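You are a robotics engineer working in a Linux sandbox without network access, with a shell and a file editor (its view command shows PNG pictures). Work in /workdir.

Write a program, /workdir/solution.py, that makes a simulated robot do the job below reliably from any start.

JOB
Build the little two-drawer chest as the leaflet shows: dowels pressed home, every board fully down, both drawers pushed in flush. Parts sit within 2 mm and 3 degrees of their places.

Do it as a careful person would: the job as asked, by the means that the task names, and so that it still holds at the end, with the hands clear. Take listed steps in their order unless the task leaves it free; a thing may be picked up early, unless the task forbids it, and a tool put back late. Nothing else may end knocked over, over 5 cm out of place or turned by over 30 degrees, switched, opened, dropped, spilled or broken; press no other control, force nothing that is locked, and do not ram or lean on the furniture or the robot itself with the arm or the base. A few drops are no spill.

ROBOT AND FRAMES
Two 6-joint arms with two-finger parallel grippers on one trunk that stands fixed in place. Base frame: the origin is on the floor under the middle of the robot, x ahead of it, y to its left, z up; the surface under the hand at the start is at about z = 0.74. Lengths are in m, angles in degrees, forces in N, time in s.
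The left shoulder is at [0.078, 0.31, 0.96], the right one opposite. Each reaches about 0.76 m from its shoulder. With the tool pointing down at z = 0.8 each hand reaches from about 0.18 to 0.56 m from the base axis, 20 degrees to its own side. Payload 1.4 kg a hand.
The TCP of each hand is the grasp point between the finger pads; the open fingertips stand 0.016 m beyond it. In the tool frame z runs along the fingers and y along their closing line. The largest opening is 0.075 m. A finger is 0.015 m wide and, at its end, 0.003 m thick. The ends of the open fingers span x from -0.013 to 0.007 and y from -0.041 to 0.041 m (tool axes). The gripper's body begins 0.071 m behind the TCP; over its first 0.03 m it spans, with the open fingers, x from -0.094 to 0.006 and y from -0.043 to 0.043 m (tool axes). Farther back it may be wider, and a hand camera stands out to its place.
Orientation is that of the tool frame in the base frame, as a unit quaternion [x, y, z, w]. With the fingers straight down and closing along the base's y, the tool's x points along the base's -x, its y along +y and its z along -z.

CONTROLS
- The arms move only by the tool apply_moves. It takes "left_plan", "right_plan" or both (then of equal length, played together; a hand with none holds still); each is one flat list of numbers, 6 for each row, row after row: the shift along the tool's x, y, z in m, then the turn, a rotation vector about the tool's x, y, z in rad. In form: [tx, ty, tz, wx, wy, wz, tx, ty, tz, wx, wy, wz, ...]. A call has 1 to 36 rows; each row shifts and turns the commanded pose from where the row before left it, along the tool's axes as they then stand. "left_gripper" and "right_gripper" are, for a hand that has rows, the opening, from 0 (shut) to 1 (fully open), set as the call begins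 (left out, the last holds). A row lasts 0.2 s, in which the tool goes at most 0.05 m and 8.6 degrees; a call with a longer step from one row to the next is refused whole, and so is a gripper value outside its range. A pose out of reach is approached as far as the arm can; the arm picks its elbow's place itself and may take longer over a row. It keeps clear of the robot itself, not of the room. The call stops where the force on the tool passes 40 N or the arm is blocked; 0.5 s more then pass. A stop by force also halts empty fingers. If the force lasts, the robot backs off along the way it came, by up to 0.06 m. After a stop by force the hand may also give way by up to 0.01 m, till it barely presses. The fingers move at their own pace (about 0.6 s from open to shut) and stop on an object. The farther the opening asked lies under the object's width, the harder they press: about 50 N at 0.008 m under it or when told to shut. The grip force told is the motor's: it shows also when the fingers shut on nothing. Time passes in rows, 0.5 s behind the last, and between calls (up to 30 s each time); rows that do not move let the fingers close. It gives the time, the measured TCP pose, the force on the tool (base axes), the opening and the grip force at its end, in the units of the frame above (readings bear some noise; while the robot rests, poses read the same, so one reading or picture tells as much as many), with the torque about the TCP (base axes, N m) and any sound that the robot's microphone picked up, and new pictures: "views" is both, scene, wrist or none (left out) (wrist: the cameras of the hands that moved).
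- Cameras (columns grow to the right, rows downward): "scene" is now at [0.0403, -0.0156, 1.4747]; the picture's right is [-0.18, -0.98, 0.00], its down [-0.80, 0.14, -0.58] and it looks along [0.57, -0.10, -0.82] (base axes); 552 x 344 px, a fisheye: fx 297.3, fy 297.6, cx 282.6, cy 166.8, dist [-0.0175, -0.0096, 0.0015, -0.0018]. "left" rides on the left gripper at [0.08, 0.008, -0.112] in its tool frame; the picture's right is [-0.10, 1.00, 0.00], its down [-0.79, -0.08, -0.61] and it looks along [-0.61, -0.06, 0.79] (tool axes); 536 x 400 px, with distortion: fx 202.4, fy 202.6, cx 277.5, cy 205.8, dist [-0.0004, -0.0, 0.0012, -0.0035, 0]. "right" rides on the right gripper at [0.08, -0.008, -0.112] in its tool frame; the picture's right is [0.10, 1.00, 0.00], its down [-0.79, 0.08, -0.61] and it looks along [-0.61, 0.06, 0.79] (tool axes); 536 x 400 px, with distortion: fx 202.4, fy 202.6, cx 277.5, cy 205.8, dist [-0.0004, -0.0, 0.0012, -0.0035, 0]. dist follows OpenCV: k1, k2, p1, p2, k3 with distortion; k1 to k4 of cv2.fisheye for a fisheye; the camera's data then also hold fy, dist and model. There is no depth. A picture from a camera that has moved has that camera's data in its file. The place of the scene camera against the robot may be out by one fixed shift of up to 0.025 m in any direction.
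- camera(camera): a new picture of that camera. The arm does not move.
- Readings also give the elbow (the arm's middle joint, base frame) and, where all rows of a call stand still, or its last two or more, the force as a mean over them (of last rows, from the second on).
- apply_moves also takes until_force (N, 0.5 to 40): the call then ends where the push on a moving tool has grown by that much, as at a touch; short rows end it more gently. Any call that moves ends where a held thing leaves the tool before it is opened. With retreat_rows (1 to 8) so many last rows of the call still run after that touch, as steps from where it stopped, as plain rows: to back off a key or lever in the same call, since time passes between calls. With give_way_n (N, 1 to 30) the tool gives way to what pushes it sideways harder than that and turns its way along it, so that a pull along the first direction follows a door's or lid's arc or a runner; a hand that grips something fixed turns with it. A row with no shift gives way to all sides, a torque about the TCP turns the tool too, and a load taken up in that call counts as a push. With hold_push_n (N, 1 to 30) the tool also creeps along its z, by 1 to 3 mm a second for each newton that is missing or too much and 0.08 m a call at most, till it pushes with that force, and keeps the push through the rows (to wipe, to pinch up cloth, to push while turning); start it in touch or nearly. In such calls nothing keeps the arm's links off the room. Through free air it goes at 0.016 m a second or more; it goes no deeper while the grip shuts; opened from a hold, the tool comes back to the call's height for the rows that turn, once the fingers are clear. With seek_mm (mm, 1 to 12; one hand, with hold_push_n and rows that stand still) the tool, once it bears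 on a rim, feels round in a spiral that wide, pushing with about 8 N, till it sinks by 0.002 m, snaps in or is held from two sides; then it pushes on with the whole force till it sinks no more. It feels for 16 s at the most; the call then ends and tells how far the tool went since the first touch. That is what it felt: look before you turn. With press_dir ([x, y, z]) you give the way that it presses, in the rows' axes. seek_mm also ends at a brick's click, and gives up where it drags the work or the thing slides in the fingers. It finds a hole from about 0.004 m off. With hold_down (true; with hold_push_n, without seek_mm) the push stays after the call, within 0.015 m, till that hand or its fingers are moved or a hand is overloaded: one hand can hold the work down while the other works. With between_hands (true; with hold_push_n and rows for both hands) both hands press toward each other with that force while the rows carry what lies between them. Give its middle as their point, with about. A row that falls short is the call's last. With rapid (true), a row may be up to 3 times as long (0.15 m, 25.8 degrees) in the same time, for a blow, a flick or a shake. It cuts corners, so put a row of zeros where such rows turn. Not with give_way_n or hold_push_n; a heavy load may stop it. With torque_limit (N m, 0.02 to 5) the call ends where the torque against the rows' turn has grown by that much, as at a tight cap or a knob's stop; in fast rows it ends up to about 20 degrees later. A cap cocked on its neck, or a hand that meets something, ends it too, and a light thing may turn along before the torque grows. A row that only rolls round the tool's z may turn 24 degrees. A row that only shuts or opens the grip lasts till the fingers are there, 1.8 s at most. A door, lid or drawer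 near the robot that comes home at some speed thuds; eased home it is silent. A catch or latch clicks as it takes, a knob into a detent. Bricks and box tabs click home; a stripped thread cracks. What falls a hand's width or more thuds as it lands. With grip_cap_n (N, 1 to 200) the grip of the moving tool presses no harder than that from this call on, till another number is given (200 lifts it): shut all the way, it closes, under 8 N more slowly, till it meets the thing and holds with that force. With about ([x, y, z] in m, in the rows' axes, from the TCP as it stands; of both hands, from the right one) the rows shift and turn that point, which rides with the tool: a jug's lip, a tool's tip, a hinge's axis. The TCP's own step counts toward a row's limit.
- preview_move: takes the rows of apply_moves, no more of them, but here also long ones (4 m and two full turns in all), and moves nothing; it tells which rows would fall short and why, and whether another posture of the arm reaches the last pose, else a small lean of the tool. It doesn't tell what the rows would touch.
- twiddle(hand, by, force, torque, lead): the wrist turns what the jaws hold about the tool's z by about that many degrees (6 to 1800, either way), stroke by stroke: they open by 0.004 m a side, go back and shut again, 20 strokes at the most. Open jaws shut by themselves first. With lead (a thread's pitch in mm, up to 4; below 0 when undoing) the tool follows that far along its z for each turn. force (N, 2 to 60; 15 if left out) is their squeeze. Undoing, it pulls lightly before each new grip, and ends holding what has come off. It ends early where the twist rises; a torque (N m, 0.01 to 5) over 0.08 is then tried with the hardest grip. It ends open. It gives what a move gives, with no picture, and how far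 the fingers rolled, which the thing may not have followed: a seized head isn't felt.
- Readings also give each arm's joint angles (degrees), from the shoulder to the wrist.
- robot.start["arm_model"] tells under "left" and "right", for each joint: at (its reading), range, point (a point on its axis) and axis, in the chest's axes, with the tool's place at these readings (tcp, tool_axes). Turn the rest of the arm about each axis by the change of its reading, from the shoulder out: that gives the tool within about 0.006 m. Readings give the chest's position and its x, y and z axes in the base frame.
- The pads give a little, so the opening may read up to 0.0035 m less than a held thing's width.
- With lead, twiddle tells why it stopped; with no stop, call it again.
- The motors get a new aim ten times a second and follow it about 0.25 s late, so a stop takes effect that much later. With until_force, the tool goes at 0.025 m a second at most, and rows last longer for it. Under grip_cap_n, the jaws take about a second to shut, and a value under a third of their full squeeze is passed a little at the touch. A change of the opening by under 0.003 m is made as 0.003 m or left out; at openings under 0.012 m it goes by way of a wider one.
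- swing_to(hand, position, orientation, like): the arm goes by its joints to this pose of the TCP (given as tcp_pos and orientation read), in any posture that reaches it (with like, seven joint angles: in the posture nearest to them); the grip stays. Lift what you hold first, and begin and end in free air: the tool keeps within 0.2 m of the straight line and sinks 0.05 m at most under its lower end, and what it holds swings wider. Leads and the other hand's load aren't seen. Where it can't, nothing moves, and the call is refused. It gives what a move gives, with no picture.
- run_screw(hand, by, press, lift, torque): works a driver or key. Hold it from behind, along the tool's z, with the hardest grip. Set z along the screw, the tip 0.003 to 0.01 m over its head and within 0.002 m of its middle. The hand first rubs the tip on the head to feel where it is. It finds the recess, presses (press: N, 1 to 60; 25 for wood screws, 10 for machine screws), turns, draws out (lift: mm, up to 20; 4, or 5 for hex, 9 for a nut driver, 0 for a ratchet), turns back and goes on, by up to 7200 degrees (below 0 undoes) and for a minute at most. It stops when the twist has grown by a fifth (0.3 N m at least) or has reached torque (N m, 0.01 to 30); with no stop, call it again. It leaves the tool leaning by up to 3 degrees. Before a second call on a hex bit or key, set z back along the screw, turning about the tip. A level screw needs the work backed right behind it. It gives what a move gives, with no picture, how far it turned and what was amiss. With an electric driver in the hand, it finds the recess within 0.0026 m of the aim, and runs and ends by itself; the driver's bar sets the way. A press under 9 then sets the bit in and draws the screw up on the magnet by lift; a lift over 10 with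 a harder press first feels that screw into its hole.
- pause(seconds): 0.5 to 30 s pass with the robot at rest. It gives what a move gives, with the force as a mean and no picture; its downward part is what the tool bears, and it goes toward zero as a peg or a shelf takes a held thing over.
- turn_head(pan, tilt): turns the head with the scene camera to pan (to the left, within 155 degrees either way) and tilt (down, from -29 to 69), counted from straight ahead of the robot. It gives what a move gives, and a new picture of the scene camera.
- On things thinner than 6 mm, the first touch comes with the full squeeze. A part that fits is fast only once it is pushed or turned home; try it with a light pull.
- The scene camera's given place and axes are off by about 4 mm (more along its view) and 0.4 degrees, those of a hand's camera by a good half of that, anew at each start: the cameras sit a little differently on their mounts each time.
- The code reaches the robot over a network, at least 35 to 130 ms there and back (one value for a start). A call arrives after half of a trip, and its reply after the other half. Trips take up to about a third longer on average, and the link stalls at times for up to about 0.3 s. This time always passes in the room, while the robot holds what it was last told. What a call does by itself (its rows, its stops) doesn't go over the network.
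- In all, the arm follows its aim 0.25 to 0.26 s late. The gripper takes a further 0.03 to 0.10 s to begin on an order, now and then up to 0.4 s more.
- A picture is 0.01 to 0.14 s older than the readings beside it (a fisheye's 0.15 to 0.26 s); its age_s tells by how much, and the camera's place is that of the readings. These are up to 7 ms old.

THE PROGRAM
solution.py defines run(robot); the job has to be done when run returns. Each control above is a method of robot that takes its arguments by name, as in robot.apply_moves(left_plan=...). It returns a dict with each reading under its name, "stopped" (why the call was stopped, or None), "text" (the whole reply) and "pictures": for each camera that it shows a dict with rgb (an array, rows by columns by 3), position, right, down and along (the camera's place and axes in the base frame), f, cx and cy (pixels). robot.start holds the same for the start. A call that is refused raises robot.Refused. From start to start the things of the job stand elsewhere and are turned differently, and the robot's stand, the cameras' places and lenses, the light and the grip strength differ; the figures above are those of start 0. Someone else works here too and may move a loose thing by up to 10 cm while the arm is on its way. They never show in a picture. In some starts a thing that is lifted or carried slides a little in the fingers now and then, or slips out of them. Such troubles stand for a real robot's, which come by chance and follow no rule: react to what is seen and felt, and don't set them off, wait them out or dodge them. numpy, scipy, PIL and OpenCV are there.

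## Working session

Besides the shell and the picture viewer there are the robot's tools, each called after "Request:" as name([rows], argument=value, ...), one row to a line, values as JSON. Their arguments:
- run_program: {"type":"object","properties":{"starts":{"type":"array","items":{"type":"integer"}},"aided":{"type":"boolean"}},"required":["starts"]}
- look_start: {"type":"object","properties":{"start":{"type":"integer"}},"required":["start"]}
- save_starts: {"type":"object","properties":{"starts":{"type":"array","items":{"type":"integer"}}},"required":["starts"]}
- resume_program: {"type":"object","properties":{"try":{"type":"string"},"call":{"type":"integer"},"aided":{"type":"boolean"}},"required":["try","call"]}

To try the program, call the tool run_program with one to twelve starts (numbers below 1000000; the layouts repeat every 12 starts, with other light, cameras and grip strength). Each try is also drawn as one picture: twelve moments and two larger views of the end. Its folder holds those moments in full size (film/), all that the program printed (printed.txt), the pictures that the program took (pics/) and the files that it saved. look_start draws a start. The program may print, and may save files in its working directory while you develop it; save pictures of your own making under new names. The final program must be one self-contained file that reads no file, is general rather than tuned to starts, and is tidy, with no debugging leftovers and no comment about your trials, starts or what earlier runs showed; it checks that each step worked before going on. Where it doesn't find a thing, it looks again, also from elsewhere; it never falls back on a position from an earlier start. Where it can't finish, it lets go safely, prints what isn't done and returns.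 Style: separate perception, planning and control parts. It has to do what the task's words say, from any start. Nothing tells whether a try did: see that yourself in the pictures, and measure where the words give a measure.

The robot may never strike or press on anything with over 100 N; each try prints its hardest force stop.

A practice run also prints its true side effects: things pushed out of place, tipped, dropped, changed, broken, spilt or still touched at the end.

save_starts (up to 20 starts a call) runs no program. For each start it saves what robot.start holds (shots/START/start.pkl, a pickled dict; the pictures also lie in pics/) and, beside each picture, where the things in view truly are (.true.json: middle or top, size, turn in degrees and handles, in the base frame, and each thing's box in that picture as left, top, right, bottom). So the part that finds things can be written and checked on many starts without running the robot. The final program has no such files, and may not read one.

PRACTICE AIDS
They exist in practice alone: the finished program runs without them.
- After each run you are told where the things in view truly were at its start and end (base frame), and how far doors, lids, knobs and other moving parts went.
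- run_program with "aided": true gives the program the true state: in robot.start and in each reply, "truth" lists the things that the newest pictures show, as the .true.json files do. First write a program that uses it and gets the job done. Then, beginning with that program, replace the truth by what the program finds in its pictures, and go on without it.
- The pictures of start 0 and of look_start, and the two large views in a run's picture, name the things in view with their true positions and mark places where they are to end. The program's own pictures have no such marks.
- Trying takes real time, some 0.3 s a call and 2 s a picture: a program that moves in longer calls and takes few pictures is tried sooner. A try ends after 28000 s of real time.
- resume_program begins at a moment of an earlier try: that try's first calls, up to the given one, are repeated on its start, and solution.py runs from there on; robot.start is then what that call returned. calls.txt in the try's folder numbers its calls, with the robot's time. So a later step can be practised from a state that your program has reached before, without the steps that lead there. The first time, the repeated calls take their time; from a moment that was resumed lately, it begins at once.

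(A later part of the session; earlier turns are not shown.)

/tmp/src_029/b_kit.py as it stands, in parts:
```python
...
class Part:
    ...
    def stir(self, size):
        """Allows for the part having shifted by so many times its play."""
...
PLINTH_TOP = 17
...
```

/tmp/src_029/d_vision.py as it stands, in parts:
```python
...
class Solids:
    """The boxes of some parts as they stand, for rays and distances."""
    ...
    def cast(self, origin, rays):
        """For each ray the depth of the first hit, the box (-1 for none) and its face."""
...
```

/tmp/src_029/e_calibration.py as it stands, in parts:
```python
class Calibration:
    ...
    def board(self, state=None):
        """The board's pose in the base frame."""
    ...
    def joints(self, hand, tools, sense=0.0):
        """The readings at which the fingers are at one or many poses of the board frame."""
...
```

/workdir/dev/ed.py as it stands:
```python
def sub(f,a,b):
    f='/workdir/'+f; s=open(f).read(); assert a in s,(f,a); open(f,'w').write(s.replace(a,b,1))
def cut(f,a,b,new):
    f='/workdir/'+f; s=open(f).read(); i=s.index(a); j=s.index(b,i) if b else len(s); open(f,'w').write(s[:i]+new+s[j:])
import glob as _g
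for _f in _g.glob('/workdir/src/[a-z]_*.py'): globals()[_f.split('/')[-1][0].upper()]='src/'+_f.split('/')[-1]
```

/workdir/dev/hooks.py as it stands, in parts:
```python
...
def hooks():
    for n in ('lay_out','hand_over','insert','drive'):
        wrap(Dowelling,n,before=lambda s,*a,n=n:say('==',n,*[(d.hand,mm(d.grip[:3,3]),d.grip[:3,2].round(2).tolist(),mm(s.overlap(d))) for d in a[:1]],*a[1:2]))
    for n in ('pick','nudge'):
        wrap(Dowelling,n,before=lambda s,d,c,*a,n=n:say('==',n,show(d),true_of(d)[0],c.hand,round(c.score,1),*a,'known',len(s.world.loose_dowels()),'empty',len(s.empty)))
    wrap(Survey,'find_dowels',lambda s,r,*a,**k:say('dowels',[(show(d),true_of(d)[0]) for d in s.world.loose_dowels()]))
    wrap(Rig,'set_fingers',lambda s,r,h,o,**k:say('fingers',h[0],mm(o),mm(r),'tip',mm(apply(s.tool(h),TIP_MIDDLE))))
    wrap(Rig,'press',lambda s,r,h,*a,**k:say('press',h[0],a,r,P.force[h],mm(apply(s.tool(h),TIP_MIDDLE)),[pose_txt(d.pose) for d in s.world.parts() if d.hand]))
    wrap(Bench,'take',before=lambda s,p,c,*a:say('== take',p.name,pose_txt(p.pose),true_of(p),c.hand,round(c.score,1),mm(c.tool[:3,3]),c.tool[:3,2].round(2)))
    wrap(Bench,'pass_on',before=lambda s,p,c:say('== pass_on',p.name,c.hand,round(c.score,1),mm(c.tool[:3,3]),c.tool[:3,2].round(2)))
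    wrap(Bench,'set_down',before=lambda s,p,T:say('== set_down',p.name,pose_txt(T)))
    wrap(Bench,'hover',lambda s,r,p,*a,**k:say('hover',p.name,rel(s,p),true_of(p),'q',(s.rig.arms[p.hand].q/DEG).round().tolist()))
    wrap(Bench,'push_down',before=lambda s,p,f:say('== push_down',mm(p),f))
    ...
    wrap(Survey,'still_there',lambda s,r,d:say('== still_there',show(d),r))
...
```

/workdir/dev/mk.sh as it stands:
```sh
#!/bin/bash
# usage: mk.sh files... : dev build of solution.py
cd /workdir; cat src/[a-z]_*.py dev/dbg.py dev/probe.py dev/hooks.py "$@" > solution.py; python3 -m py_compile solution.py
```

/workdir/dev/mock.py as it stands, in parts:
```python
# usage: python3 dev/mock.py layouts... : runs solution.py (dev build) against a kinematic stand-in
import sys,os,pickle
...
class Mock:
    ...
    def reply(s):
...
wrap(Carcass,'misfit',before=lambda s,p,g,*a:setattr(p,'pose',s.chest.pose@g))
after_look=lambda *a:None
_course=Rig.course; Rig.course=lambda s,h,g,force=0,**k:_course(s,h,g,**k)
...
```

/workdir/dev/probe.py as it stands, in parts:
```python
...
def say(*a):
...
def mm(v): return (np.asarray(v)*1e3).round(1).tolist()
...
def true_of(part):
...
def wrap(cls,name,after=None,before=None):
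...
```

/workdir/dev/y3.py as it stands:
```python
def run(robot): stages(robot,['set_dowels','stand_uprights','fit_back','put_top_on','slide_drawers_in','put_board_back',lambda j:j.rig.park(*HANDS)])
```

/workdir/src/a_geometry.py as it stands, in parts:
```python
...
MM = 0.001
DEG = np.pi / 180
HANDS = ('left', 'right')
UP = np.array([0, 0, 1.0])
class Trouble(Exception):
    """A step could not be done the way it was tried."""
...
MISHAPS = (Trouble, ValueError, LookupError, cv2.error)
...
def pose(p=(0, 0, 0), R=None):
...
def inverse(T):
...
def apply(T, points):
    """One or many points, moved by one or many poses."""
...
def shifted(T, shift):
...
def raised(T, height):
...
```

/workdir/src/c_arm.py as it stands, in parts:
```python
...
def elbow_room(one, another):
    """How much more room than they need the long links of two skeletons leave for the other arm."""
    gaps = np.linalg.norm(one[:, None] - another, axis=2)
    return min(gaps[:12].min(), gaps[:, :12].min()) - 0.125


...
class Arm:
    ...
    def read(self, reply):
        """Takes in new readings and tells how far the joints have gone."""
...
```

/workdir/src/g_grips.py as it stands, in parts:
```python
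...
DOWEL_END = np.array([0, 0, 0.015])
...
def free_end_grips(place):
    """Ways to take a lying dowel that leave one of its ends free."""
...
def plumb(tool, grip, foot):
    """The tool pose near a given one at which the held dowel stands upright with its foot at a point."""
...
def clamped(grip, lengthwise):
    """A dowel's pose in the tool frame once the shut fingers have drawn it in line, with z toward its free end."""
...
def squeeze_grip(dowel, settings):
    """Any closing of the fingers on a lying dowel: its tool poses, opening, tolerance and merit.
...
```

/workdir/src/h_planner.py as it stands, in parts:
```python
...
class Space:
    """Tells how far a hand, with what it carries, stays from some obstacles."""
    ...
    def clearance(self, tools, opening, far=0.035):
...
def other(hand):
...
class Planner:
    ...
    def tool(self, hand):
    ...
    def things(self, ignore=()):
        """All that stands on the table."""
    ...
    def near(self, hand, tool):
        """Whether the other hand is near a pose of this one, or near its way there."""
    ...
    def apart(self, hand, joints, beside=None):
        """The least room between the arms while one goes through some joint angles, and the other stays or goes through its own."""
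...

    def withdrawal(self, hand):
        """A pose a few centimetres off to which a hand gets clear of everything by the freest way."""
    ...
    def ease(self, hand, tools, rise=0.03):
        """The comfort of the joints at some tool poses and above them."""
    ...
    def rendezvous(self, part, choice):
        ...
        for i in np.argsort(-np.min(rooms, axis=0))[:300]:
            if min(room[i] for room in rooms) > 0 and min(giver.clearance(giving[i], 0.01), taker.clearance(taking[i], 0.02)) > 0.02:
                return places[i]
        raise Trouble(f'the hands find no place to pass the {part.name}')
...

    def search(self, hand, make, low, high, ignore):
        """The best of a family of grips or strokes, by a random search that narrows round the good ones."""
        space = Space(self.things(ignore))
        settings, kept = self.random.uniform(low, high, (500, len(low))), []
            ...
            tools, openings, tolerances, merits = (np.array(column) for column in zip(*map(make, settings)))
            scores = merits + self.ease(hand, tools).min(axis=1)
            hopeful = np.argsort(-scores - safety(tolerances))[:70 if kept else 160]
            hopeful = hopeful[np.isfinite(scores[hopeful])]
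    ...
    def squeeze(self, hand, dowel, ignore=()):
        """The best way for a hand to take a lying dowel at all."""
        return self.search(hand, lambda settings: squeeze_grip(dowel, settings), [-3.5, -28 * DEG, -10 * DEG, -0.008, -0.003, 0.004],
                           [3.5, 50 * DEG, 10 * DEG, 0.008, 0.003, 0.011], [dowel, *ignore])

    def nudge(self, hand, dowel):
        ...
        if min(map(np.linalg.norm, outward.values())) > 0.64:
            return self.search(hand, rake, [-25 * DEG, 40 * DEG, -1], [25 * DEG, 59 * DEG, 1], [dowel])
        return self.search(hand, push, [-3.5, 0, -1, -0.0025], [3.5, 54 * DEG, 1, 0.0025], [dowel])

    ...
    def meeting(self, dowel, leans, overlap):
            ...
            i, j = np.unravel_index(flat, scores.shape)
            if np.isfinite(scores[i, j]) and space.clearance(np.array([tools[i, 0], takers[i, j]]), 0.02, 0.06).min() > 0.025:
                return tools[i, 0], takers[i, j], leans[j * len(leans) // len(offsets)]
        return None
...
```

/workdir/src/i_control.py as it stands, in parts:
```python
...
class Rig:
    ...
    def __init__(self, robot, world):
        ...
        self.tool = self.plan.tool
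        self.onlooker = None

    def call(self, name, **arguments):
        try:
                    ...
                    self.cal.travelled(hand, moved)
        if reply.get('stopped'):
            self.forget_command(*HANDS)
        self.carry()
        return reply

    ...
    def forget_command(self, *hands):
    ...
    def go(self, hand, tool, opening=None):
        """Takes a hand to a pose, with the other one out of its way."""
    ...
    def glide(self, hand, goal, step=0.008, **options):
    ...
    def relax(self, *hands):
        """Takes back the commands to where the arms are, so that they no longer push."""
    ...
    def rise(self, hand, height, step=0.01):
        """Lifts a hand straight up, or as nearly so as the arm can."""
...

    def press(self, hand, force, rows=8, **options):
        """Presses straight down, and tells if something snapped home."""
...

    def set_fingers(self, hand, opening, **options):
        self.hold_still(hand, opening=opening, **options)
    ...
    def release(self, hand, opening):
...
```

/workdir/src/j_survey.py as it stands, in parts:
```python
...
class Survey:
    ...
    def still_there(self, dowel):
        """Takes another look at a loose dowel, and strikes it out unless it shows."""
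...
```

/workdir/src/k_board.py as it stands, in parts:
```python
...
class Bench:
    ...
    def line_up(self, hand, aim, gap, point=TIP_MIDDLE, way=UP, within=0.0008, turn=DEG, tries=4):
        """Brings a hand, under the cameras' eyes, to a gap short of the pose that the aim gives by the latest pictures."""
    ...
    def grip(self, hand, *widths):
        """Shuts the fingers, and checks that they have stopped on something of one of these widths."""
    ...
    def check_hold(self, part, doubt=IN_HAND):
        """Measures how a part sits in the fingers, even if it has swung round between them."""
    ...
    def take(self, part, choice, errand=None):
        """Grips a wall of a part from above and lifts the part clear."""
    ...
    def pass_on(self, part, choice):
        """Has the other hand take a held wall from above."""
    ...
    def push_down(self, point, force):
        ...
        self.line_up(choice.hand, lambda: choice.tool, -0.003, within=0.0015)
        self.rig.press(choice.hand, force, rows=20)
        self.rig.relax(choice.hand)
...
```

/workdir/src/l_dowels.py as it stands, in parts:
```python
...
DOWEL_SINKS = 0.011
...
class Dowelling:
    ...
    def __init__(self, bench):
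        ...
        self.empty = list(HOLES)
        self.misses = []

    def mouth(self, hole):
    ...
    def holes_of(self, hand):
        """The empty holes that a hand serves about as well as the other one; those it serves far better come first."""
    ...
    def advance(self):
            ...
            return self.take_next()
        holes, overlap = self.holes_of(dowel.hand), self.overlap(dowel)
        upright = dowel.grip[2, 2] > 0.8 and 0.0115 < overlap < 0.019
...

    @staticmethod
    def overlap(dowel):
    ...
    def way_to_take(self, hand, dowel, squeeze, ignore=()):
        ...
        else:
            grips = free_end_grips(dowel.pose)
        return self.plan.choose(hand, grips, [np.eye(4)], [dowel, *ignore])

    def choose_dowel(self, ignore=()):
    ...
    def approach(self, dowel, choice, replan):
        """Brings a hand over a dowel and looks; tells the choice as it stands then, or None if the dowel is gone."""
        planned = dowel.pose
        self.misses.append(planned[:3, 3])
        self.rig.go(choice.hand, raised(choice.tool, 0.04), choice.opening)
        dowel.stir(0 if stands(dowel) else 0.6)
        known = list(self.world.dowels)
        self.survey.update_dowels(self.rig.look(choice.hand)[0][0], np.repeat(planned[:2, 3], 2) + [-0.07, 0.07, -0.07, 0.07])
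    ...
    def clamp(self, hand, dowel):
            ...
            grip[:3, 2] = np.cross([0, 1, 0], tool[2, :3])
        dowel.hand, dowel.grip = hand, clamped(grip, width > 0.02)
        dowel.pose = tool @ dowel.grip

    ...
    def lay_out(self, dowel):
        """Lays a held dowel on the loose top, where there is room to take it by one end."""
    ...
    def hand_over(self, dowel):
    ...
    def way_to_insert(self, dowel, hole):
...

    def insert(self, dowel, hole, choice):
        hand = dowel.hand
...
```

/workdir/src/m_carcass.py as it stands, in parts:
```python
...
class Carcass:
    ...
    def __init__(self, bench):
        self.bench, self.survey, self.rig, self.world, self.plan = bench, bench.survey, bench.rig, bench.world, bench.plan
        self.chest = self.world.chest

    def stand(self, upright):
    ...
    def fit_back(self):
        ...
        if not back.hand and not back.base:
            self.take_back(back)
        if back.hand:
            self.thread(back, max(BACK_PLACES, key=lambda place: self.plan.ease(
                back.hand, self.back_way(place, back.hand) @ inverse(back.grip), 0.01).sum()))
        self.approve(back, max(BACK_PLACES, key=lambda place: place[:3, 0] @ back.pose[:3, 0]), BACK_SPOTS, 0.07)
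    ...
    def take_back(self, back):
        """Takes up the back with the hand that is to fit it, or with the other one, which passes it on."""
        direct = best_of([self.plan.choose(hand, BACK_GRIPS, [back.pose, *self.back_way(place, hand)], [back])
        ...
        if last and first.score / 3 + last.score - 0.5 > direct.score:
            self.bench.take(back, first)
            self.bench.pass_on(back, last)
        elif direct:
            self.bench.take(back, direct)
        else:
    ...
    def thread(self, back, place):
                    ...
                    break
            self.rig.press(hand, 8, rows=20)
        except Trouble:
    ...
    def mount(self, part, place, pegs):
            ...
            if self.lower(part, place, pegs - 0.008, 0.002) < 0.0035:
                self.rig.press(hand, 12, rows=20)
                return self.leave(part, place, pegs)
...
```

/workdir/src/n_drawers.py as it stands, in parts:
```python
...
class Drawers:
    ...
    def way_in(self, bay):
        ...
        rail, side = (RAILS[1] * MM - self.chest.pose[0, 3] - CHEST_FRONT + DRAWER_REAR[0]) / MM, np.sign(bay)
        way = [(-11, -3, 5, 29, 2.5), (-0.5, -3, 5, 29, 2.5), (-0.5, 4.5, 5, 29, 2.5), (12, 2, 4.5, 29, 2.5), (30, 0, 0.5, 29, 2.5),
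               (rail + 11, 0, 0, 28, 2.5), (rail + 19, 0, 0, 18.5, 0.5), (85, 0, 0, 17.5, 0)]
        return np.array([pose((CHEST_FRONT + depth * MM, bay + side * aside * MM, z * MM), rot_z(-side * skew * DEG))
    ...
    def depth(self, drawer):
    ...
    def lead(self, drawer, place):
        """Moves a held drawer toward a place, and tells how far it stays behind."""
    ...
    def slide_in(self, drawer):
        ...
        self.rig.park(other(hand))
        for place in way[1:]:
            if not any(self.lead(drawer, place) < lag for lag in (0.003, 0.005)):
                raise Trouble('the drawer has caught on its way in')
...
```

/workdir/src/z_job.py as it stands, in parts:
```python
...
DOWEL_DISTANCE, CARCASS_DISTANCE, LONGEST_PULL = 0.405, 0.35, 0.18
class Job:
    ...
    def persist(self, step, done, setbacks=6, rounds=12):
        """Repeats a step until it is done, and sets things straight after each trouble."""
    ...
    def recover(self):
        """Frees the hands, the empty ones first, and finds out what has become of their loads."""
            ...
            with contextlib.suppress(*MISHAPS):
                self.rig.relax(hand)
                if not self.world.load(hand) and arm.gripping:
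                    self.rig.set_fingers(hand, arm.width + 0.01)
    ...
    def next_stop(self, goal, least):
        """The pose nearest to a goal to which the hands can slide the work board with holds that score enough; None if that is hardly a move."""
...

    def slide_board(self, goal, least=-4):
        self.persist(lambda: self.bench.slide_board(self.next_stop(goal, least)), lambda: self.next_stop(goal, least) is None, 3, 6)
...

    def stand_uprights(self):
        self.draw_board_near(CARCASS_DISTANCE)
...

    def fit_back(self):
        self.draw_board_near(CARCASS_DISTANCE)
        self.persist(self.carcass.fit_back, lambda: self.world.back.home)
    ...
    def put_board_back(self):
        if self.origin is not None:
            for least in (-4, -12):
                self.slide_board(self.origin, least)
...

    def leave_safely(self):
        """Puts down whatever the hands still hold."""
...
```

```bash
cd /workdir; cp -r src /tmp/src_030; cat > /tmp/e.py <<'E'
exec(open('/workdir/dev/ed.py').read()); Z='src/z_job.py'
# 1 own press
sub(I,"""        self.onlooker = None

    def call""","""        self.onlooker, self.snaps = None, 0

    def call""")
sub(I,"""        if reply.get('stopped'):
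            self.forget_command(*HANDS)
""","""        if reply.get('stopped'):
            self.forget_command(*HANDS)
        self.snaps += 'snap' in str(reply.get('heard'))
""")
cut(I,"    def press(self","    def set_fingers",'''    def press(self, hand, force):
        """Presses straight down for some seconds."""
        try:
            self.call('apply_moves', hold_push_n=force, press_dir=(-self.tool(hand)[2, :3]).tolist(), **{hand + '_plan': [0.0] * 6 * 20})
        finally:
            self.forget_command(hand)
            self.world.chest.stir(1)

''')
sub(K,"self.rig.press(choice.hand, force, rows=20)","self.rig.press(choice.hand, force)")
sub(M,"self.rig.press(hand, 8, rows=20)","self.rig.press(hand, 8)")
sub(M,"self.rig.press(hand, 12, rows=20)","self.rig.press(hand, 12)")
cut(L,"    def insert(self","        self.rig.relax(hand)\n        self.rig.release(hand, 0.02)",'''    def depth(self, dowel, hole):
        return (self.mouth(hole) - apply(dowel.pose, DOWEL_END))[2]

    def insert(self, dowel, hole, choice):
        """Lowers a held dowel into a hole, anew if it lands on the rim, and drives it home."""
        hand = dowel.hand

        def aim():
            return plumb(choice.tool, dowel.grip, self.mouth(hole))

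        self.rig.go(hand, raised(choice.tool, 0.025))
        for _ in range(3):
            self.check_hold(dowel)
            foot = apply(dowel.grip, DOWEL_END)
            self.bench.line_up(hand, aim, 0.004, foot, tries=6)
            self.rig.glide(hand, raised(aim(), -0.004), 0.002, point=foot)
            self.bear_down(dowel, self.rig.tool(hand), 2)
            if self.depth(dowel, hole) > 0.0012:
                return self.drive(dowel, hole)
            self.rig.relax(hand)
            self.rig.rise(hand, 0.008)
            self.world.chest.stir(1)
        raise Trouble('the dowel has not found its hole')

    def bear_down(self, dowel, start, force):
        """Adds some force to the push on a held dowel, along the line straight down from a pose of the hand."""
        sunk = (start - self.rig.tool(dowel.hand))[2, 3]
        self.rig.glide(dowel.hand, raised(start, -sunk - 0.002), 0.001, force=-force * UP, point=apply(dowel.grip, DOWEL_END))

    def drive(self, dowel, hole):
        """Presses a dowel that is in its hole home, lets go, and measures how far it stands out."""
        hand, chest = dowel.hand, self.world.chest
        home = pose(np.array([*hole, PLINTH_TOP]) * MM + DOWEL_END - DOWEL_SINKS * UP)
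        start, snaps = self.rig.tool(hand), self.rig.snaps
        with contextlib.suppress(Trouble):
            for force in (6, 3, 3, 3, 3, 3, 3):
                self.bear_down(dowel, start, force)
                if self.rig.snaps > snaps or self.rig.arms[hand].force[2] > 29:
                    break
        snapped = self.rig.snaps > snaps
        chest.stir(1)
''')
# 2 tries
sub(L,"""        self.misses = []
""","""        self.misses, self.tries = [], 0
""")
cut(L,"        holes, overlap = self.holes_of(dowel.hand)","    @staticmethod","""        self.tries += 1
        if self.tries > 2:
            return self.lay_out(dowel)
        holes, overlap = self.holes_of(dowel.hand), self.overlap(dowel)
        upright = dowel.grip[2, 2] > 0.8 and 0.0115 < overlap < 0.019
        for hole in holes if upright else ():
            choice = self.way_to_insert(dowel, hole)
            if choice.score > -7:
                return self.insert(dowel, hole, choice)
        if abs(dowel.grip[1, 2]) > 0.5 or dowel.grip[2, 2] < -0.7 or overlap > 0.016 or not self.hand_over(dowel):
            self.lay_out(dowel)
        return None

""")
sub(L,"        dowel.hand, dowel.grip = hand, clamped(grip, width > 0.02)\n","        dowel.hand, dowel.grip, self.tries = hand, clamped(grip, width > 0.02), 0\n")
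# 3 line of sight
sub(H,"    def withdrawal(self, hand):",'''    def hides(self, hand, tools, part, ignore=()):
        """Whether other things hide a part from a hand's camera, a little above some poses."""
        eyes, point = (raised(tools, 0.03) @ inverse(self.cal.fingers[hand]))[..., :3, 3], part.pose[:3, 3] + 0.003 * UP
        return Solids(self.things([part, *ignore])).cast(point, eyes - point)[0] < 1

    def withdrawal(self, hand):''')
sub(H,"""    def search(self, hand, make, low, high, ignore):
        \"\"\"The best of a family of grips or strokes, by a random search that narrows round the good ones.\"\"\"
        space = Space(self.things(ignore))""","""    def search(self, hand, dowel, make, low, high, ignore=()):
        \"\"\"The best of a family of grips or strokes for a dowel, by a random search that narrows round the good ones.\"\"\"
        space = Space(self.things([dowel, *ignore]))""")
sub(H,"            scores = merits + self.ease(hand, tools).min(axis=1)\n","            scores = merits + self.ease(hand, tools).min(axis=1) - 2 * self.hides(hand, tools[:, 0], dowel, ignore)\n")
sub(H,"""self.search(hand, lambda settings: squeeze_grip(dowel, settings), [-3.5, -28 * DEG, -10 * DEG, -0.008, -0.003, 0.004],
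                           [3.5, 50 * DEG, 10 * DEG, 0.008, 0.003, 0.011], [dowel, *ignore])""","""self.search(hand, dowel, lambda settings: squeeze_grip(dowel, settings), [-3.5, -28 * DEG, -10 * DEG, -0.008, -0.003, 0.004],
                           [3.5, 50 * DEG, 10 * DEG, 0.008, 0.003, 0.011], ignore)""")
sub(H,"self.search(hand, rake, [-25 * DEG, 40 * DEG, -1], [25 * DEG, 59 * DEG, 1], [dowel])","self.search(hand, dowel, rake, [-25 * DEG, 40 * DEG, -1], [25 * DEG, 59 * DEG, 1])")
sub(H,"self.search(hand, push, [-3.5, 0, -1, -0.0025], [3.5, 54 * DEG, 1, 0.0025], [dowel])","self.search(hand, dowel, push, [-3.5, 0, -1, -0.0025], [3.5, 54 * DEG, 1, 0.0025])")
sub(L,"""            grips = free_end_grips(dowel.pose)
""","""            grips = free_end_grips(dowel.pose)
        grips.merits -= 2 * self.plan.hides(hand, grips.tools, dowel, ignore)
""")
sub(L,"""        planned = dowel.pose
        self.misses.append(planned[:3, 3])
""","""        planned = dowel.pose
        self.misses.append(planned[:3, 3])
        if self.plan.hides(choice.hand, choice.tool, dowel) and not self.survey.still_there(dowel):
            return None
""")
# 4 arms
sub(C,"""    \"\"\"How much more room than they need the long links of two skeletons leave for the other arm.\"\"\"
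    gaps = np.linalg.norm(one[:, None] - another, axis=2)
    return min(gaps[:12].min(), gaps[:, :12].min()) - 0.125""","""    \"\"\"How much more room than they need two skeletons, up to their wrists, leave for the other arm.\"\"\"
    gaps = np.linalg.norm(one[:, None] - another, axis=2)
    return min(gaps[:18].min(), gaps[:, :18].min()) - 0.13""")
sub(H,"    def hides(self",'''    def roomy(self, giver, giving, takings):
        """Whether the arms stay well apart with one hand at a pose and the other at each of some."""
        return self.apart(giver, [self.cal.joints(giver, giving)], self.cal.joints(other(giver), np.array(takings))) > 0.005

    def hides(self''')
sub(H,"""            if min(room[i] for room in rooms) > 0 and min(giver.clearance(giving[i], 0.01), taker.clearance(taking[i], 0.02)) > 0.02:
                return places[i]""","""            if (min(room[i] for room in rooms) > 0 and self.roomy(part.hand, giving[i], [taking[i], raised(taking[i], 0.05)])
                    and min(giver.clearance(giving[i], 0.01), taker.clearance(taking[i], 0.02)) > 0.02):
                return places[i]""")
sub(H,"""            if np.isfinite(scores[i, j]) and space.clearance(np.array([tools[i, 0], takers[i, j]]), 0.02, 0.06).min() > 0.025:
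""","""            if (np.isfinite(scores[i, j]) and self.roomy(giver, tools[i, 0], [takers[i, j]])
                    and space.clearance(np.array([tools[i, 0], takers[i, j]]), 0.02, 0.06).min() > 0.025):
""")
# 5 pass_on retry
sub(M,"        self.chest = self.world.chest\n","        self.chest, self.onward = self.world.chest, None\n")
sub(M,"""            self.take_back(back)
""","""            self.take_back(back)
        if back.hand and self.onward and back.hand != self.onward.hand:
            self.bench.pass_on(back, self.onward)
""")
sub(M,"""            self.bench.take(back, first)
            self.bench.pass_on(back, last)
        elif direct:
""","""            self.onward = last
            self.bench.take(back, first)
        elif direct:
            self.onward = None
""")
sub(M,"or with the other one, which passes it on.","or with the other one, which is to pass it on.")
# 6 pull
cut(Z,"    def slide_board(self","    def stand_uprights",'''    def slide_board(self, goal, near):
        """Slides the work board toward a goal, with poor holds if the good ones do not bring it near, and tells if it is near."""
        for least in (-4, -12):
            self.persist(lambda: self.bench.slide_board(self.next_stop(goal, least)), lambda: self.next_stop(goal, least) is None, 3, 6)
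            if np.linalg.norm((goal - self.rig.cal.board())[:2, 3]) < near:
                return True
        return False

    def draw_board_near(self, distance, near=0.07):
        """Pulls the work board toward the robot as far as that can be done; the work is tried wherever it ends."""
        self.origin = self.rig.cal.board() if self.origin is None else self.origin
        try:
            self.slide_board(shifted(self.origin, [-np.clip(self.origin[0, 3] - distance, 0, LONGEST_PULL), 0, 0]), near)
        except MISHAPS:
            self.recover()

    def set_dowels(self):
        self.draw_board_near(DOWEL_DISTANCE)
        self.persist(self.dowelling.advance, lambda: not self.dowelling.empty, 24, 100)

''')
sub(Z,"""    def fit_back(self):
        self.draw_board_near(CARCASS_DISTANCE)""","""    def fit_back(self):
        self.draw_board_near(CARCASS_DISTANCE, 0.033)""")
cut(Z,"        if self.origin is not None:\n            for least","    def leave_safely","""        if self.origin is not None and not self.slide_board(self.origin, 0.025):
            raise Trouble('the hands find no hold on the work board')

""")
# 7 drawer way
sub(N,"""        way = [(-11, -3, 5, 29, 2.5), (-0.5, -3, 5, 29, 2.5), (-0.5, 4.5, 5, 29, 2.5), (12, 2, 4.5, 29, 2.5), (30, 0, 0.5, 29, 2.5),
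               (rail""","""        way = [(-11, -3, 5, 30.3, 2.5), (-0.5, -3, 5, 30.3, 2.5), (-0.5, 4.5, 5, 30.3, 2.5), (12, 2, 4.5, 30.3, 2.5),
               (30, 0, 0.5, 29.5, 2.5), (rail""")
sub(N,"""        for place in way[1:]:
            if not any(self.lead(drawer, place) < lag for lag in (0.003, 0.005)):""","""        for index, place in enumerate(way[1:]):
            if not any(self.lead(drawer, place) < lag for lag in (0.003, 0.005, 0.008)[:2 + (index > 2)]):""")
E
python3 /tmp/e.py; grep -n "way = " -A2 src/n_drawers.py; grep -n "class Grips" -A16 src/g_grips.py; grep -n "def raised" -A6 src/a_geometry.py; grep -n "def shifted" -A8 src/a_geometry.py;  grep -n "press\b" dev/hooks.py; dev/lg.sh 030_start98 0 200 "press|insert|drive" 200 | head
```

```text
31:        way = [(-11, -3, 5, 30.3, 2.5), (-0.5, -3, 5, 30.3, 2.5), (-0.5, 4.5, 5, 30.3, 2.5), (12, 2, 4.5, 30.3, 2.5),
32-               (30, 0, 0.5, 29.5, 2.5), (rail + 11, 0, 0, 28, 2.5), (rail + 19, 0, 0, 18.5, 0.5), (85, 0, 0, 17.5, 0)]
33-        return np.array([pose((CHEST_FRONT + depth * MM, bay + side * aside * MM, z * MM), rot_z(-side * skew * DEG))
--
78:        hand, chest, way = drawer.hand, self.chest, self.way_in(self.bay)
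79-        self.back_out(drawer, way)
80-        self.bench.bring(drawer, chest.pose @ shifted(way[0], (-0.008, 0, 0.02)))
18:class Grips:
19-    """Tool poses in some part's frame, with their merits, the hand's opening and the width to be held."""
20-
21-    def __init__(self, opening, options, width=0.0):
22-        self.opening, self.options, self.width = opening, options, width
23-        self.tools = np.reshape([tool for tool, _ in options], (-1, 4, 4))
24-        self.merits = np.array([merit for _, merit in options])
25-
26-    def __add__(self, more):
27-        return Grips(self.opening, self.options + more.options, self.width)
28-
29-    def only(self, wanted):
30-        return Grips(self.opening, list(itertools.compress(self.options, wanted)), self.width)
31-
32-
33-def tips_at(point, R, x, opening=0.0):
34-    """The tool pose with this x of the fingertips over a point and their lowest corner level with it."""
92:def raised(T, height):
93-    return shifted(T, (0, 0, height))
94-
95-
96-def blend(A, B, share):
97-    return A @ step_pose(share * step_between(A, B))
98-
86:def shifted(T, shift):
87-    T = T.copy()
88-    T[..., :3, 3] += shift
89-    return T
90-
91-
92-def raised(T, height):
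93-    return shifted(T, (0, 0, height))
94-
11:    wrap(Rig,'press',lambda s,r,h,*a,**k:say('press',h[0],a,r,P.force[h],mm(apply(s.tool(h),TIP_MIDDLE)),[pose_txt(d.pose) for d in s.world.parts() if d.hand]))
80 == insert ('left',[0.4,-0,16.4],[0.21,-0,0.98],14.5) (-42,0)
85 press l (22,) True [1,0,5] [43.9,-1,20.8] [([43.9,-1.1,20.2],[-23.2,-176.4,-1.8])]
85 == drive ('left',[0.1,-0,16.5],[0.21,-0,0.98],14.5) (-42,0)
140 == insert ('left',[0.5,0.1,17.6],[0.19,0,0.98],13.5) (30,0)
154 press l (22,) True [-2,-1,5] [115,0.8,22.2] [([114.9,0.8,20.5],[-23.6,-178.4,0.1])]
154 == drive ('left',[0.4,-0,17.7],[0.19,-0,0.98],13.0) (30,0)
```

```bash
cd /workdir; python3 - <<'E'
exec(open('/workdir/dev/ed.py').read())
sub('dev/hooks.py',"    wrap(Bench,'take',","""    def bd(s,r,d,start,f):
        foot=apply(d.pose,DOWEL_END); h=min(s.empty,key=lambda h:np.linalg.norm(s.mouth(h)-foot))
        say('bear',d.hand[0],f,'foot',mm(foot-s.mouth(h)),'tilt',(d.pose[:2,2]/DEG).round(1).tolist(),P.force[d.hand],s.rig.snaps,'true',true_of(d),true_of(s.world.chest))
    wrap(Dowelling,'bear_down',bd)
    wrap(Bench,'take',""")
sub('dev/mock.py',"after_look=lambda","wrap(Dowelling,'bear_down',lambda s,r,d,st,f:setattr(s.rig,'snaps',s.rig.snaps+((st-s.rig.tool(d.hand))[2,3]>0.005)))\nafter_look=lambda")
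E
echo "def run(robot): stages(robot,['set_dowels'])" > dev/y5.py; cat dev/mk_all.sh; dev/mk.sh dev/y3.py; time python3 dev/mock.py 0
```

```text
#!/bin/bash
cd /workdir; dev/mk.sh dev/y3.py; (timeout 570 python3 dev/mock.py 0 1 2 3 4 5 > /tmp/m1.txt 2>&1 & timeout 570 python3 dev/mock.py 6 7 8 9 10 11 > /tmp/m2.txt 2>&1; wait); cat /tmp/m1.txt /tmp/m2.txt | grep -v '^ \|^$' | sed 's/draw_board_near/near/;s/set_dowels/dow/;s/stand_uprights/up/;s/slide_drawers_in/drw/;s/put_//g' | cut -c1-200
layout 0: set_dowels 770 1296; stand_uprights 965 1622; fit_back 1025 1737; put_top_on 1076 1822; slide_drawers_in 1266 2158; put_board_back 1303 2221; <lambda> 1305 2230; calls 1305 t 2230.000000000008 cpu 65
real	1m1.641s
user	1m5.562s
sys	0m0.305s
```

```bash
cd /workdir; grep "==\|TROUBLE" /tmp/mock0/log.txt | head -60 | cut -c1-150; cat /tmp/m1.txt | cut -c1-100
```

```text
[35 58s] == slid [411.0, 15.0] [413.2, 14.9] ([535.0, 15.0, 749.0], [0.0, 0.0, 0.0])
[35 58s] == pick [174.0, -202.0, 4.0] None right -0.8 True known 6 empty 6
[58 93s] == lay_out ('right', [-0.4, -0.0, 9.3], [0.96, 0.0, 0.27], 21.5)
[65 108s] == pick [-109.0, -91.0, 44.0] None left -0.2 False known 6 empty 6
[87 143s] == hand_over ('left', [8.7, 0.0, 8.3], [0.99, 0.0, -0.13], 12.5)
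[117 193s] == insert ('right', [1.7, -0.0, 15.9], [0.22, -0.0, 0.98], 15.0) (30, -127.5)
[142 233s] == drive ('right', [1.7, -0.0, 15.9], [0.22, -0.0, 0.98], 15.0) (30, -127.5)
[148 242s] == join dowel ([30.0, -127.5, 21.0], [0.0, 0.0, 0.0]) (None,) ([85.0, 0.0, 0.0], [0.0, 0.0, 0.0]) (None,)
[148 242s] == pick [135.0, -201.0, 4.0] None right -1.4 True known 5 empty 5
[169 272s] == lay_out ('right', [5.2, -0.0, 9.3], [1.0, 0.0, 0.06], 16.0)
[178 286s] == pick [-88.3, 29.6, 44.0] None left -0.2 False known 5 empty 5
[190 312s] == hand_over ('left', [10.0, -0.0, 8.4], [0.99, -0.0, -0.14], 11.0)
[218 362s] == insert ('right', [1.0, 0.0, 15.8], [0.22, 0.0, 0.98], 15.0) (-42, -127.5)
[243 401s] == drive ('right', [1.0, 0.0, 15.8], [0.22, 0.0, 0.98], 15.0) (-42, -127.5)
[249 409s] == join dowel ([-42.0, -127.5, 21.0], [0.0, 0.0, 0.0]) (None,) ([85.0, 0.0, 0.0], [0.0, 0.0, 0.0]) (None,)
[249 409s] == still_there [-75.0, -204.0, 4.0] True
[249 409s] == take drawer ([-133.5, -280.0, 0.0], [0.0, 0.0, 0.0]) (None,) right -0.2 [116.2, -3.3, 60.7] [ 0.    0.21 -0.98]
[263 429s] == set_down drawer ([-176.9, -285.1, 0.0], [0.0, 0.0, -45.0])
[271 441s] == pick [-75.0, -204.0, 4.0] None left -2.2 True known 4 empty 4
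[293 480s] == lay_out ('left', [2.9, 0.0, 9.5], [0.0, 1.0, 0.0], 30.0)
[300 492s] == pick [-110.7, -90.9, 44.0] None left -0.2 False known 4 empty 4
[321 522s] == hand_over ('left', [9.8, 0.0, 8.0], [0.99, 0.0, -0.14], 11.0)
[351 573s] == insert ('right', [1.6, -0.0, 15.8], [0.22, -0.0, 0.98], 15.0) (-42, 0)
[376 613s] == drive ('right', [1.6, -0.0, 15.8], [0.22, -0.0, 0.98], 15.0) (-42, 0)
[382 622s] == join dowel ([-42.0, 0.0, 21.0], [0.0, 0.0, 0.0]) (None,) ([85.0, 0.0, 0.0], [0.0, 0.0, 0.0]) (None,)
[382 622s] == nudge [323.7, -141.1, -5.0] None right -0.3 known 3 empty 3
[389 638s] == nudge [313.6, -143.3, -5.0] None right -0.0 known 3 empty 3
[399 654s] == nudge [303.6, -145.9, -5.0] None right -0.0 known 3 empty 3
[406 665s] == nudge [293.6, -148.4, -5.0] None right -0.0 known 3 empty 3
[413 683s] == pick [283.6, -151.0, -5.0] None right -3.1 True known 3 empty 3
[424 701s] == lay_out ('right', [1.4, 0.0, 10.9], [0.0, 1.0, 0.0], 30.0)
[431 716s] == pick [-108.7, -60.6, 44.0] None left -0.2 False known 3 empty 3
[443 744s] == hand_over ('left', [9.6, -0.0, 8.3], [0.99, -0.0, -0.14], 11.5)
[473 800s] == insert ('right', [3.3, -0.0, 16.4], [0.41, -0.0, 0.91], 14.5) (30, 0)
[498 840s] == drive ('right', [3.3, -0.0, 16.4], [0.41, -0.0, 0.91], 14.5) (30, 0)
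[504 849s] == join dowel ([30.0, 0.0, 21.0], [0.0, 0.0, 0.0]) (None,) ([85.0, 0.0, 0.0], [0.0, 0.0, 0.0]) (None,)
[504 849s] == still_there [-1.0, -151.0, 4.0] True
[504 849s] == take top ([-100.0, 0.0, 25.0], [0.0, 0.0, 0.0]) (None,) left -0.2 [61.5, 3.3, 35.7] [ 0.   -0.21 -0.98]
[515 872s] == set_down top ([-130.0, 10.0, 25.0], [0.0, 0.0, 0.0])
[523 882s] == pick [-1.0, -151.0, 4.0] None right -2.7 True known 2 empty 2
[545 918s] == lay_out ('right', [4.8, -0.0, 9.8], [0.88, -0.0, -0.47], 16.5)
[552 929s] == pick [-139.4, 41.2, 44.0] None right -0.2 False known 2 empty 2
[573 957s] == hand_over ('right', [10.8, -0.0, 7.9], [0.99, -0.0, -0.14], 10.0)
[604 1011s] == insert ('left', [1.1, 0.0, 15.9], [0.22, 0.0, 0.98], 15.0) (-42, 127.5)
[615 1033s] == drive ('left', [1.1, 0.0, 15.9], [0.22, 0.0, 0.98], 15.0) (-42, 127.5)
[621 1041s] == join dowel ([-42.0, 127.5, 21.0], [0.0, 0.0, 0.0]) (None,) ([85.0, 0.0, 0.0], [0.0, 0.0, 0.0]) (None,)
[621 1041s] == nudge [-25.0, -158.0, 4.0] None right -7.1 known 1 empty 1
[632 1067s] == still_there [-42.0, -158.0, 4.0] True
[632 1067s] == take top ([-128.9, 10.3, 25.0], [0.0, 0.0, 0.2]) (None,) left -0.2 [61.5, 3.3, 35.7] [ 0.   -0.21 -0.98]
[643 1088s] == set_down top ([-100.0, 30.0, 25.0], [0.0, 0.0, 0.0])
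[651 1099s] == nudge [-42.0, -158.0, 4.0] None right -7.0 known 1 empty 1
[662 1125s] == pick [-59.1, -158.0, 4.0] None right -3.1 True known 1 empty 1
[683 1154s] == lay_out ('right', [5.2, -0.0, 9.7], [0.0, 1.0, 0.0], 30.0)
[690 1166s] == pick [-128.0, 90.0, 44.0] None right -0.2 False known 1 empty 1
[711 1198s] == hand_over ('right', [9.5, 0.0, 8.0], [0.99, 0.0, -0.14], 11.5)
[739 1247s] == insert ('left', [1.6, -0.0, 15.9], [0.22, -0.0, 0.98], 15.0) (30, 127.5)
[764 1287s] == drive ('left', [1.6, -0.0, 15.9], [0.22, -0.0, 0.98], 15.0) (30, 127.5)
[770 1296s] == join dowel ([30.0, 127.5, 21.0], [0.0, 0.0, 0.0]) (None,) ([85.0, 0.0, 0.0], [0.0, 0.0, 0.0]) (None,)
[809 1355s] == slid [355.0, 15.0] [353.0, 15.5] ([535.0, 15.0, 749.0], [0.0, 0.0, 0.0])
[809 1355s] == take partition ([0.0, 185.0, 0.0], [0.0, 0.0, 0.0]) (None,) left -0.2 [-9.3, 0.0, 70.7] [ 0.21  0.   -0.98]
layout 4: set_dowels 739 1212; stand_uprights 945 1554; fit_back 1010 1672; put_top_on 1064 1764; sl
```

```bash
cd /workdir; dev/mk.sh dev/y5.py
```

```text
(no output)
```

Request:
run_program(starts=[108,109,110,111], aided=true)

```text
start 108: the program ran to its end; ended at 1691 s after 899 calls; force stops 20, the hardest at 48 N; side effects: none; picture: runs/032_start108/film.png
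truly, at the start (base frame, m): chest plinth middle [0.62, 0.015, 0.757], turned -90.0 degrees; chest side middle [0.535, 0.294, 0.791], turned -90.0 degrees; chest partition middle [0.528, 0.2, 0.791], turned -90.0 degrees; chest side middle [0.535, 0.247, 0.791], turned -90.0 degrees; hardboard back middle [0.535, 0.337, 0.786], turned 0.0 degrees; chest top middle [0.435, 0.015, 0.794], turned -90.0 degrees; trinket drawer middle [0.451, -0.265, 0.785], turned -90.0 degrees; trinket drawer middle [0.623, -0.265, 0.785], turned -90.0 degrees; fluted dowel middle [0.46, -0.189, 0.753], turned 73.0 degrees; fluted dowel middle [0.534, -0.136, 0.753], turned 57.0 degrees; blue work board middle [0.535, 0.015, 0.757], turned -90.0 degrees; folded teal t-shirt middle [0.56, -0.483, 0.771], turned -89.0 degrees; folded teal t-shirt middle [0.569, -0.478, 0.75], turned -91.0 degrees
truly, at the end (base frame, m): chest plinth middle [0.306, -0.073, 0.811], turned 68.0 degrees; chest side middle [0.423, 0.29, 0.791], turned -90.0 degrees; chest partition middle [0.417, 0.196, 0.791], turned -90.0 degrees; chest side middle [0.424, 0.243, 0.791], turned -90.0 degrees; hardboard back middle [0.423, 0.333, 0.786], turned 0.0 degrees; chest top middle [0.318, 0.002, 0.794], turned -101.0 degrees; trinket drawer middle [0.295, -0.301, 0.785], turned -110.0 degrees; trinket drawer middle [0.514, -0.268, 0.785], turned -90.0 degrees; fluted dowel middle [0.4, -0.144, 0.753], turned 88.0 degrees; fluted dowel middle [0.276, -0.062, 0.819], turned 139.0 degrees; fluted dowel middle [0.388, 0.03, 0.838], turned -30.0 degrees; fluted dowel middle [0.295, -0.207, 0.826], turned 134.0 degrees; fluted dowel middle [0.323, 0.057, 0.823], turned -156.0 degrees; folded teal t-shirt middle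 [0.56, -0.483, 0.771], turned -89.0 degrees; purple t-shirt middle [0.579, 0.558, 0.773], its own corners (two of the hem, then the upper outer ends) [[0.601, 0.501, 0.741], [0.554, 0.551, 0.741], [0.589, 0.663, 0.744], [0.615, 0.586, 0.741]], the middle of its top edge [0.609, 0.57, 0.802], 18% lying open; folded teal t-shirt middle [0.569, -0.478, 0.75], turned -91.0 degrees
FAILED set_dowels .py", line 3192, in g
    r=f(self,*a,**k)
  File "solution.py", line 2041, in relocate
    raise Trouble(f'the {part.name} is nowhere to be seen')
<run_path>.Trouble: the chest is nowhere to be seen

calls 899 t 1690.7 cpu 137

start 109: the program ran to its end; ended at 1743 s after 851 calls; force stops 0; side effects: none; picture: runs/032_start109/film.png
truly, at the start (base frame, m): chest plinth middle [0.585, 0.1, 0.757], turned -90.0 degrees; chest side middle [0.5, 0.379, 0.791], turned -90.0 degrees; chest partition middle [0.493, 0.285, 0.791], turned -90.0 degrees; chest side middle [0.5, 0.332, 0.791], turned -90.0 degrees; hardboard back middle [0.5, 0.422, 0.786], turned 0.0 degrees; chest top middle [0.4, 0.1, 0.794], turned -90.0 degrees; trinket drawer middle [0.415, -0.18, 0.785], turned -90.0 degrees; trinket drawer middle [0.56, -0.184, 0.785], turned 174.0 degrees; fluted dowel middle [0.445, -0.107, 0.753], turned 38.0 degrees; fluted dowel middle [0.377, -0.053, 0.753], turned 71.0 degrees; fluted dowel middle [0.698, 0.02, 0.744], turned 135.0 degrees; fluted dowel middle [0.385, -0.107, 0.753], turned -83.0 degrees; blue work board middle [0.5, 0.1, 0.757], turned -90.0 degrees; folded teal t-shirt middle [0.51, -0.433, 0.771], turned -89.0 degrees; folded teal t-shirt middle [0.518, -0.428, 0.75], turned -91.0 degrees
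truly, at the end (base frame, m): chest plinth middle [0.512, 0.101, 0.757], turned -90.0 degrees; chest partition middle [0.42, 0.286, 0.791], turned -90.0 degrees; chest side middle [0.426, 0.333, 0.791], turned -90.0 degrees; chest top middle [0.326, 0.129, 0.794], turned -90.0 degrees; trinket drawer middle [0.295, -0.212, 0.785], turned -110.0 degrees; trinket drawer middle [0.489, -0.183, 0.785], turned 174.0 degrees; fluted dowel middle [0.542, 0.229, 0.77], turned 107.0 degrees; fluted dowel middle [0.47, -0.027, 0.77], turned 129.0 degrees; fluted dowel middle [0.47, 0.101, 0.771], turned 176.0 degrees; fluted dowel middle [0.542, -0.027, 0.772], turned -79.0 degrees; fluted dowel middle [0.47, 0.228, 0.771], turned -50.0 degrees; blue work board middle [0.427, 0.101, 0.757], turned -90.0 degrees; folded teal t-shirt middle [0.51, -0.433, 0.771], turned -89.0 degrees; folded teal t-shirt middle [0.518, -0.428, 0.75], turned -91.0 degrees; chest leaflet middle [0.851, 0.095, 0.873], turned -89.0 degrees
set_dowels 851 1743; calls 851 t 1742.9 cpu 99

start 110: the program ran to its end; ended at 1337 s after 693 calls; force stops 0; side effects: none; picture: runs/032_start110/film.png
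truly, at the start (base frame, m): chest plinth middle [0.585, 0.2, 0.757], turned -90.0 degrees; chest side middle [0.5, 0.479, 0.791], turned -90.0 degrees; chest partition middle [0.493, 0.385, 0.791], turned -90.0 degrees; chest side middle [0.5, 0.432, 0.791], turned -90.0 degrees; hardboard back middle [0.5, 0.522, 0.786], turned 0.0 degrees; chest top middle [0.4, 0.2, 0.794], turned -90.0 degrees; trinket drawer middle [0.394, -0.1, 0.785], turned -7.0 degrees; trinket drawer middle [0.587, -0.08, 0.785], turned -90.0 degrees; fluted dowel middle [0.48, 0.022, 0.767], turned -76.0 degrees; fluted dowel middle [0.437, -0.002, 0.753], turned 68.0 degrees; fluted dowel middle [0.58, 0.053, 0.753], turned 52.0 degrees; folded teal t-shirt middle [0.51, -0.333, 0.771], turned -89.0 degrees; blue work board middle [0.5, 0.2, 0.757], turned -90.0 degrees; folded teal t-shirt middle [0.518, -0.328, 0.75], turned -91.0 degrees
truly, at the end (base frame, m): chest plinth middle [0.515, 0.202, 0.757], turned -89.0 degrees; chest side middle [0.426, 0.478, 0.791], turned -89.0 degrees; hardboard back middle [0.426, 0.521, 0.786], turned 1.0 degrees; chest top middle [0.328, 0.198, 0.794], turned -89.0 degrees; trinket drawer middle [0.29, -0.118, 0.785], turned -27.0 degrees; trinket drawer middle [0.478, -0.067, 0.785], turned -90.0 degrees; fluted dowel middle [0.545, 0.203, 0.772], turned -50.0 degrees; fluted dowel middle [0.473, 0.201, 0.771], turned -117.0 degrees; fluted dowel middle [0.476, 0.074, 0.77], turned 59.0 degrees; fluted dowel middle [0.548, 0.075, 0.77], turned 165.0 degrees; blue work board middle [0.429, 0.199, 0.757], turned -89.0 degrees; chest leaflet middle [0.832, 0.122, 0.873], turned -96.0 degrees; folded teal t-shirt middle [0.51, -0.333,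 0.771], turned -89.0 degrees; folded teal t-shirt middle [0.518, -0.328, 0.75], turned -91.0 degrees
set_dowels 693 1337; calls 693 t 1336.9 cpu 70

start 111: the program ran to its end; ended at 1050 s after 528 calls; force stops 0; side effects: none; picture: runs/032_start111/film.png
truly, at the start (base frame, m): chest plinth middle [0.6, 0.04, 0.757], turned -90.0 degrees; chest side middle [0.516, 0.32, 0.791], turned -90.0 degrees; chest partition middle [0.509, 0.226, 0.791], turned -90.0 degrees; chest side middle [0.516, 0.273, 0.791], turned -90.0 degrees; hardboard back middle [0.516, 0.363, 0.786], turned 0.0 degrees; chest top middle [0.415, 0.041, 0.794], turned -90.0 degrees; trinket drawer middle [0.447, -0.275, 0.785], turned -92.0 degrees; trinket drawer middle [0.601, -0.24, 0.785], turned -90.0 degrees; fluted dowel middle [0.508, -0.168, 0.753], turned -148.0 degrees; fluted dowel middle [0.457, -0.179, 0.753], turned -43.0 degrees; fluted dowel middle [0.396, -0.113, 0.753], turned 98.0 degrees; blue work board middle [0.515, 0.041, 0.757], turned -90.0 degrees; folded teal t-shirt middle [0.51, -0.483, 0.771], turned -89.0 degrees; folded teal t-shirt middle [0.518, -0.478, 0.75], turned -91.0 degrees
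truly, at the end (base frame, m): chest plinth middle [0.497, 0.041, 0.757], turned -89.0 degrees; chest partition middle [0.403, 0.225, 0.791], turned -89.0 degrees; chest side middle [0.409, 0.272, 0.791], turned -89.0 degrees; chest top middle [0.313, 0.038, 0.794], turned -89.0 degrees; trinket drawer middle [0.35, -0.277, 0.785], turned -90.0 degrees; trinket drawer middle [0.504, -0.239, 0.785], turned -89.0 degrees; fluted dowel middle [0.457, -0.087, 0.771], turned 147.0 degrees; fluted dowel middle [0.453, 0.168, 0.77], turned 44.0 degrees; fluted dowel middle [0.527, 0.041, 0.77], turned 0.0 degrees; fluted dowel middle [0.455, 0.04, 0.771], turned 92.0 degrees; fluted dowel middle [0.526, 0.169, 0.772], turned -68.0 degrees; blue work board middle [0.412, 0.04, 0.757], turned -89.0 degrees; folded teal t-shirt middle [0.51, -0.483, 0.771], turned -89.0 degrees; folded teal t-shirt middle [0.518, -0.478, 0.75], turned -91.0 degrees; chest leaflet middle [0.84, 0.024, 0.873], turned -89.0 degrees
set_dowels 528 1050; calls 528 t 1050.1 cpu 56
```

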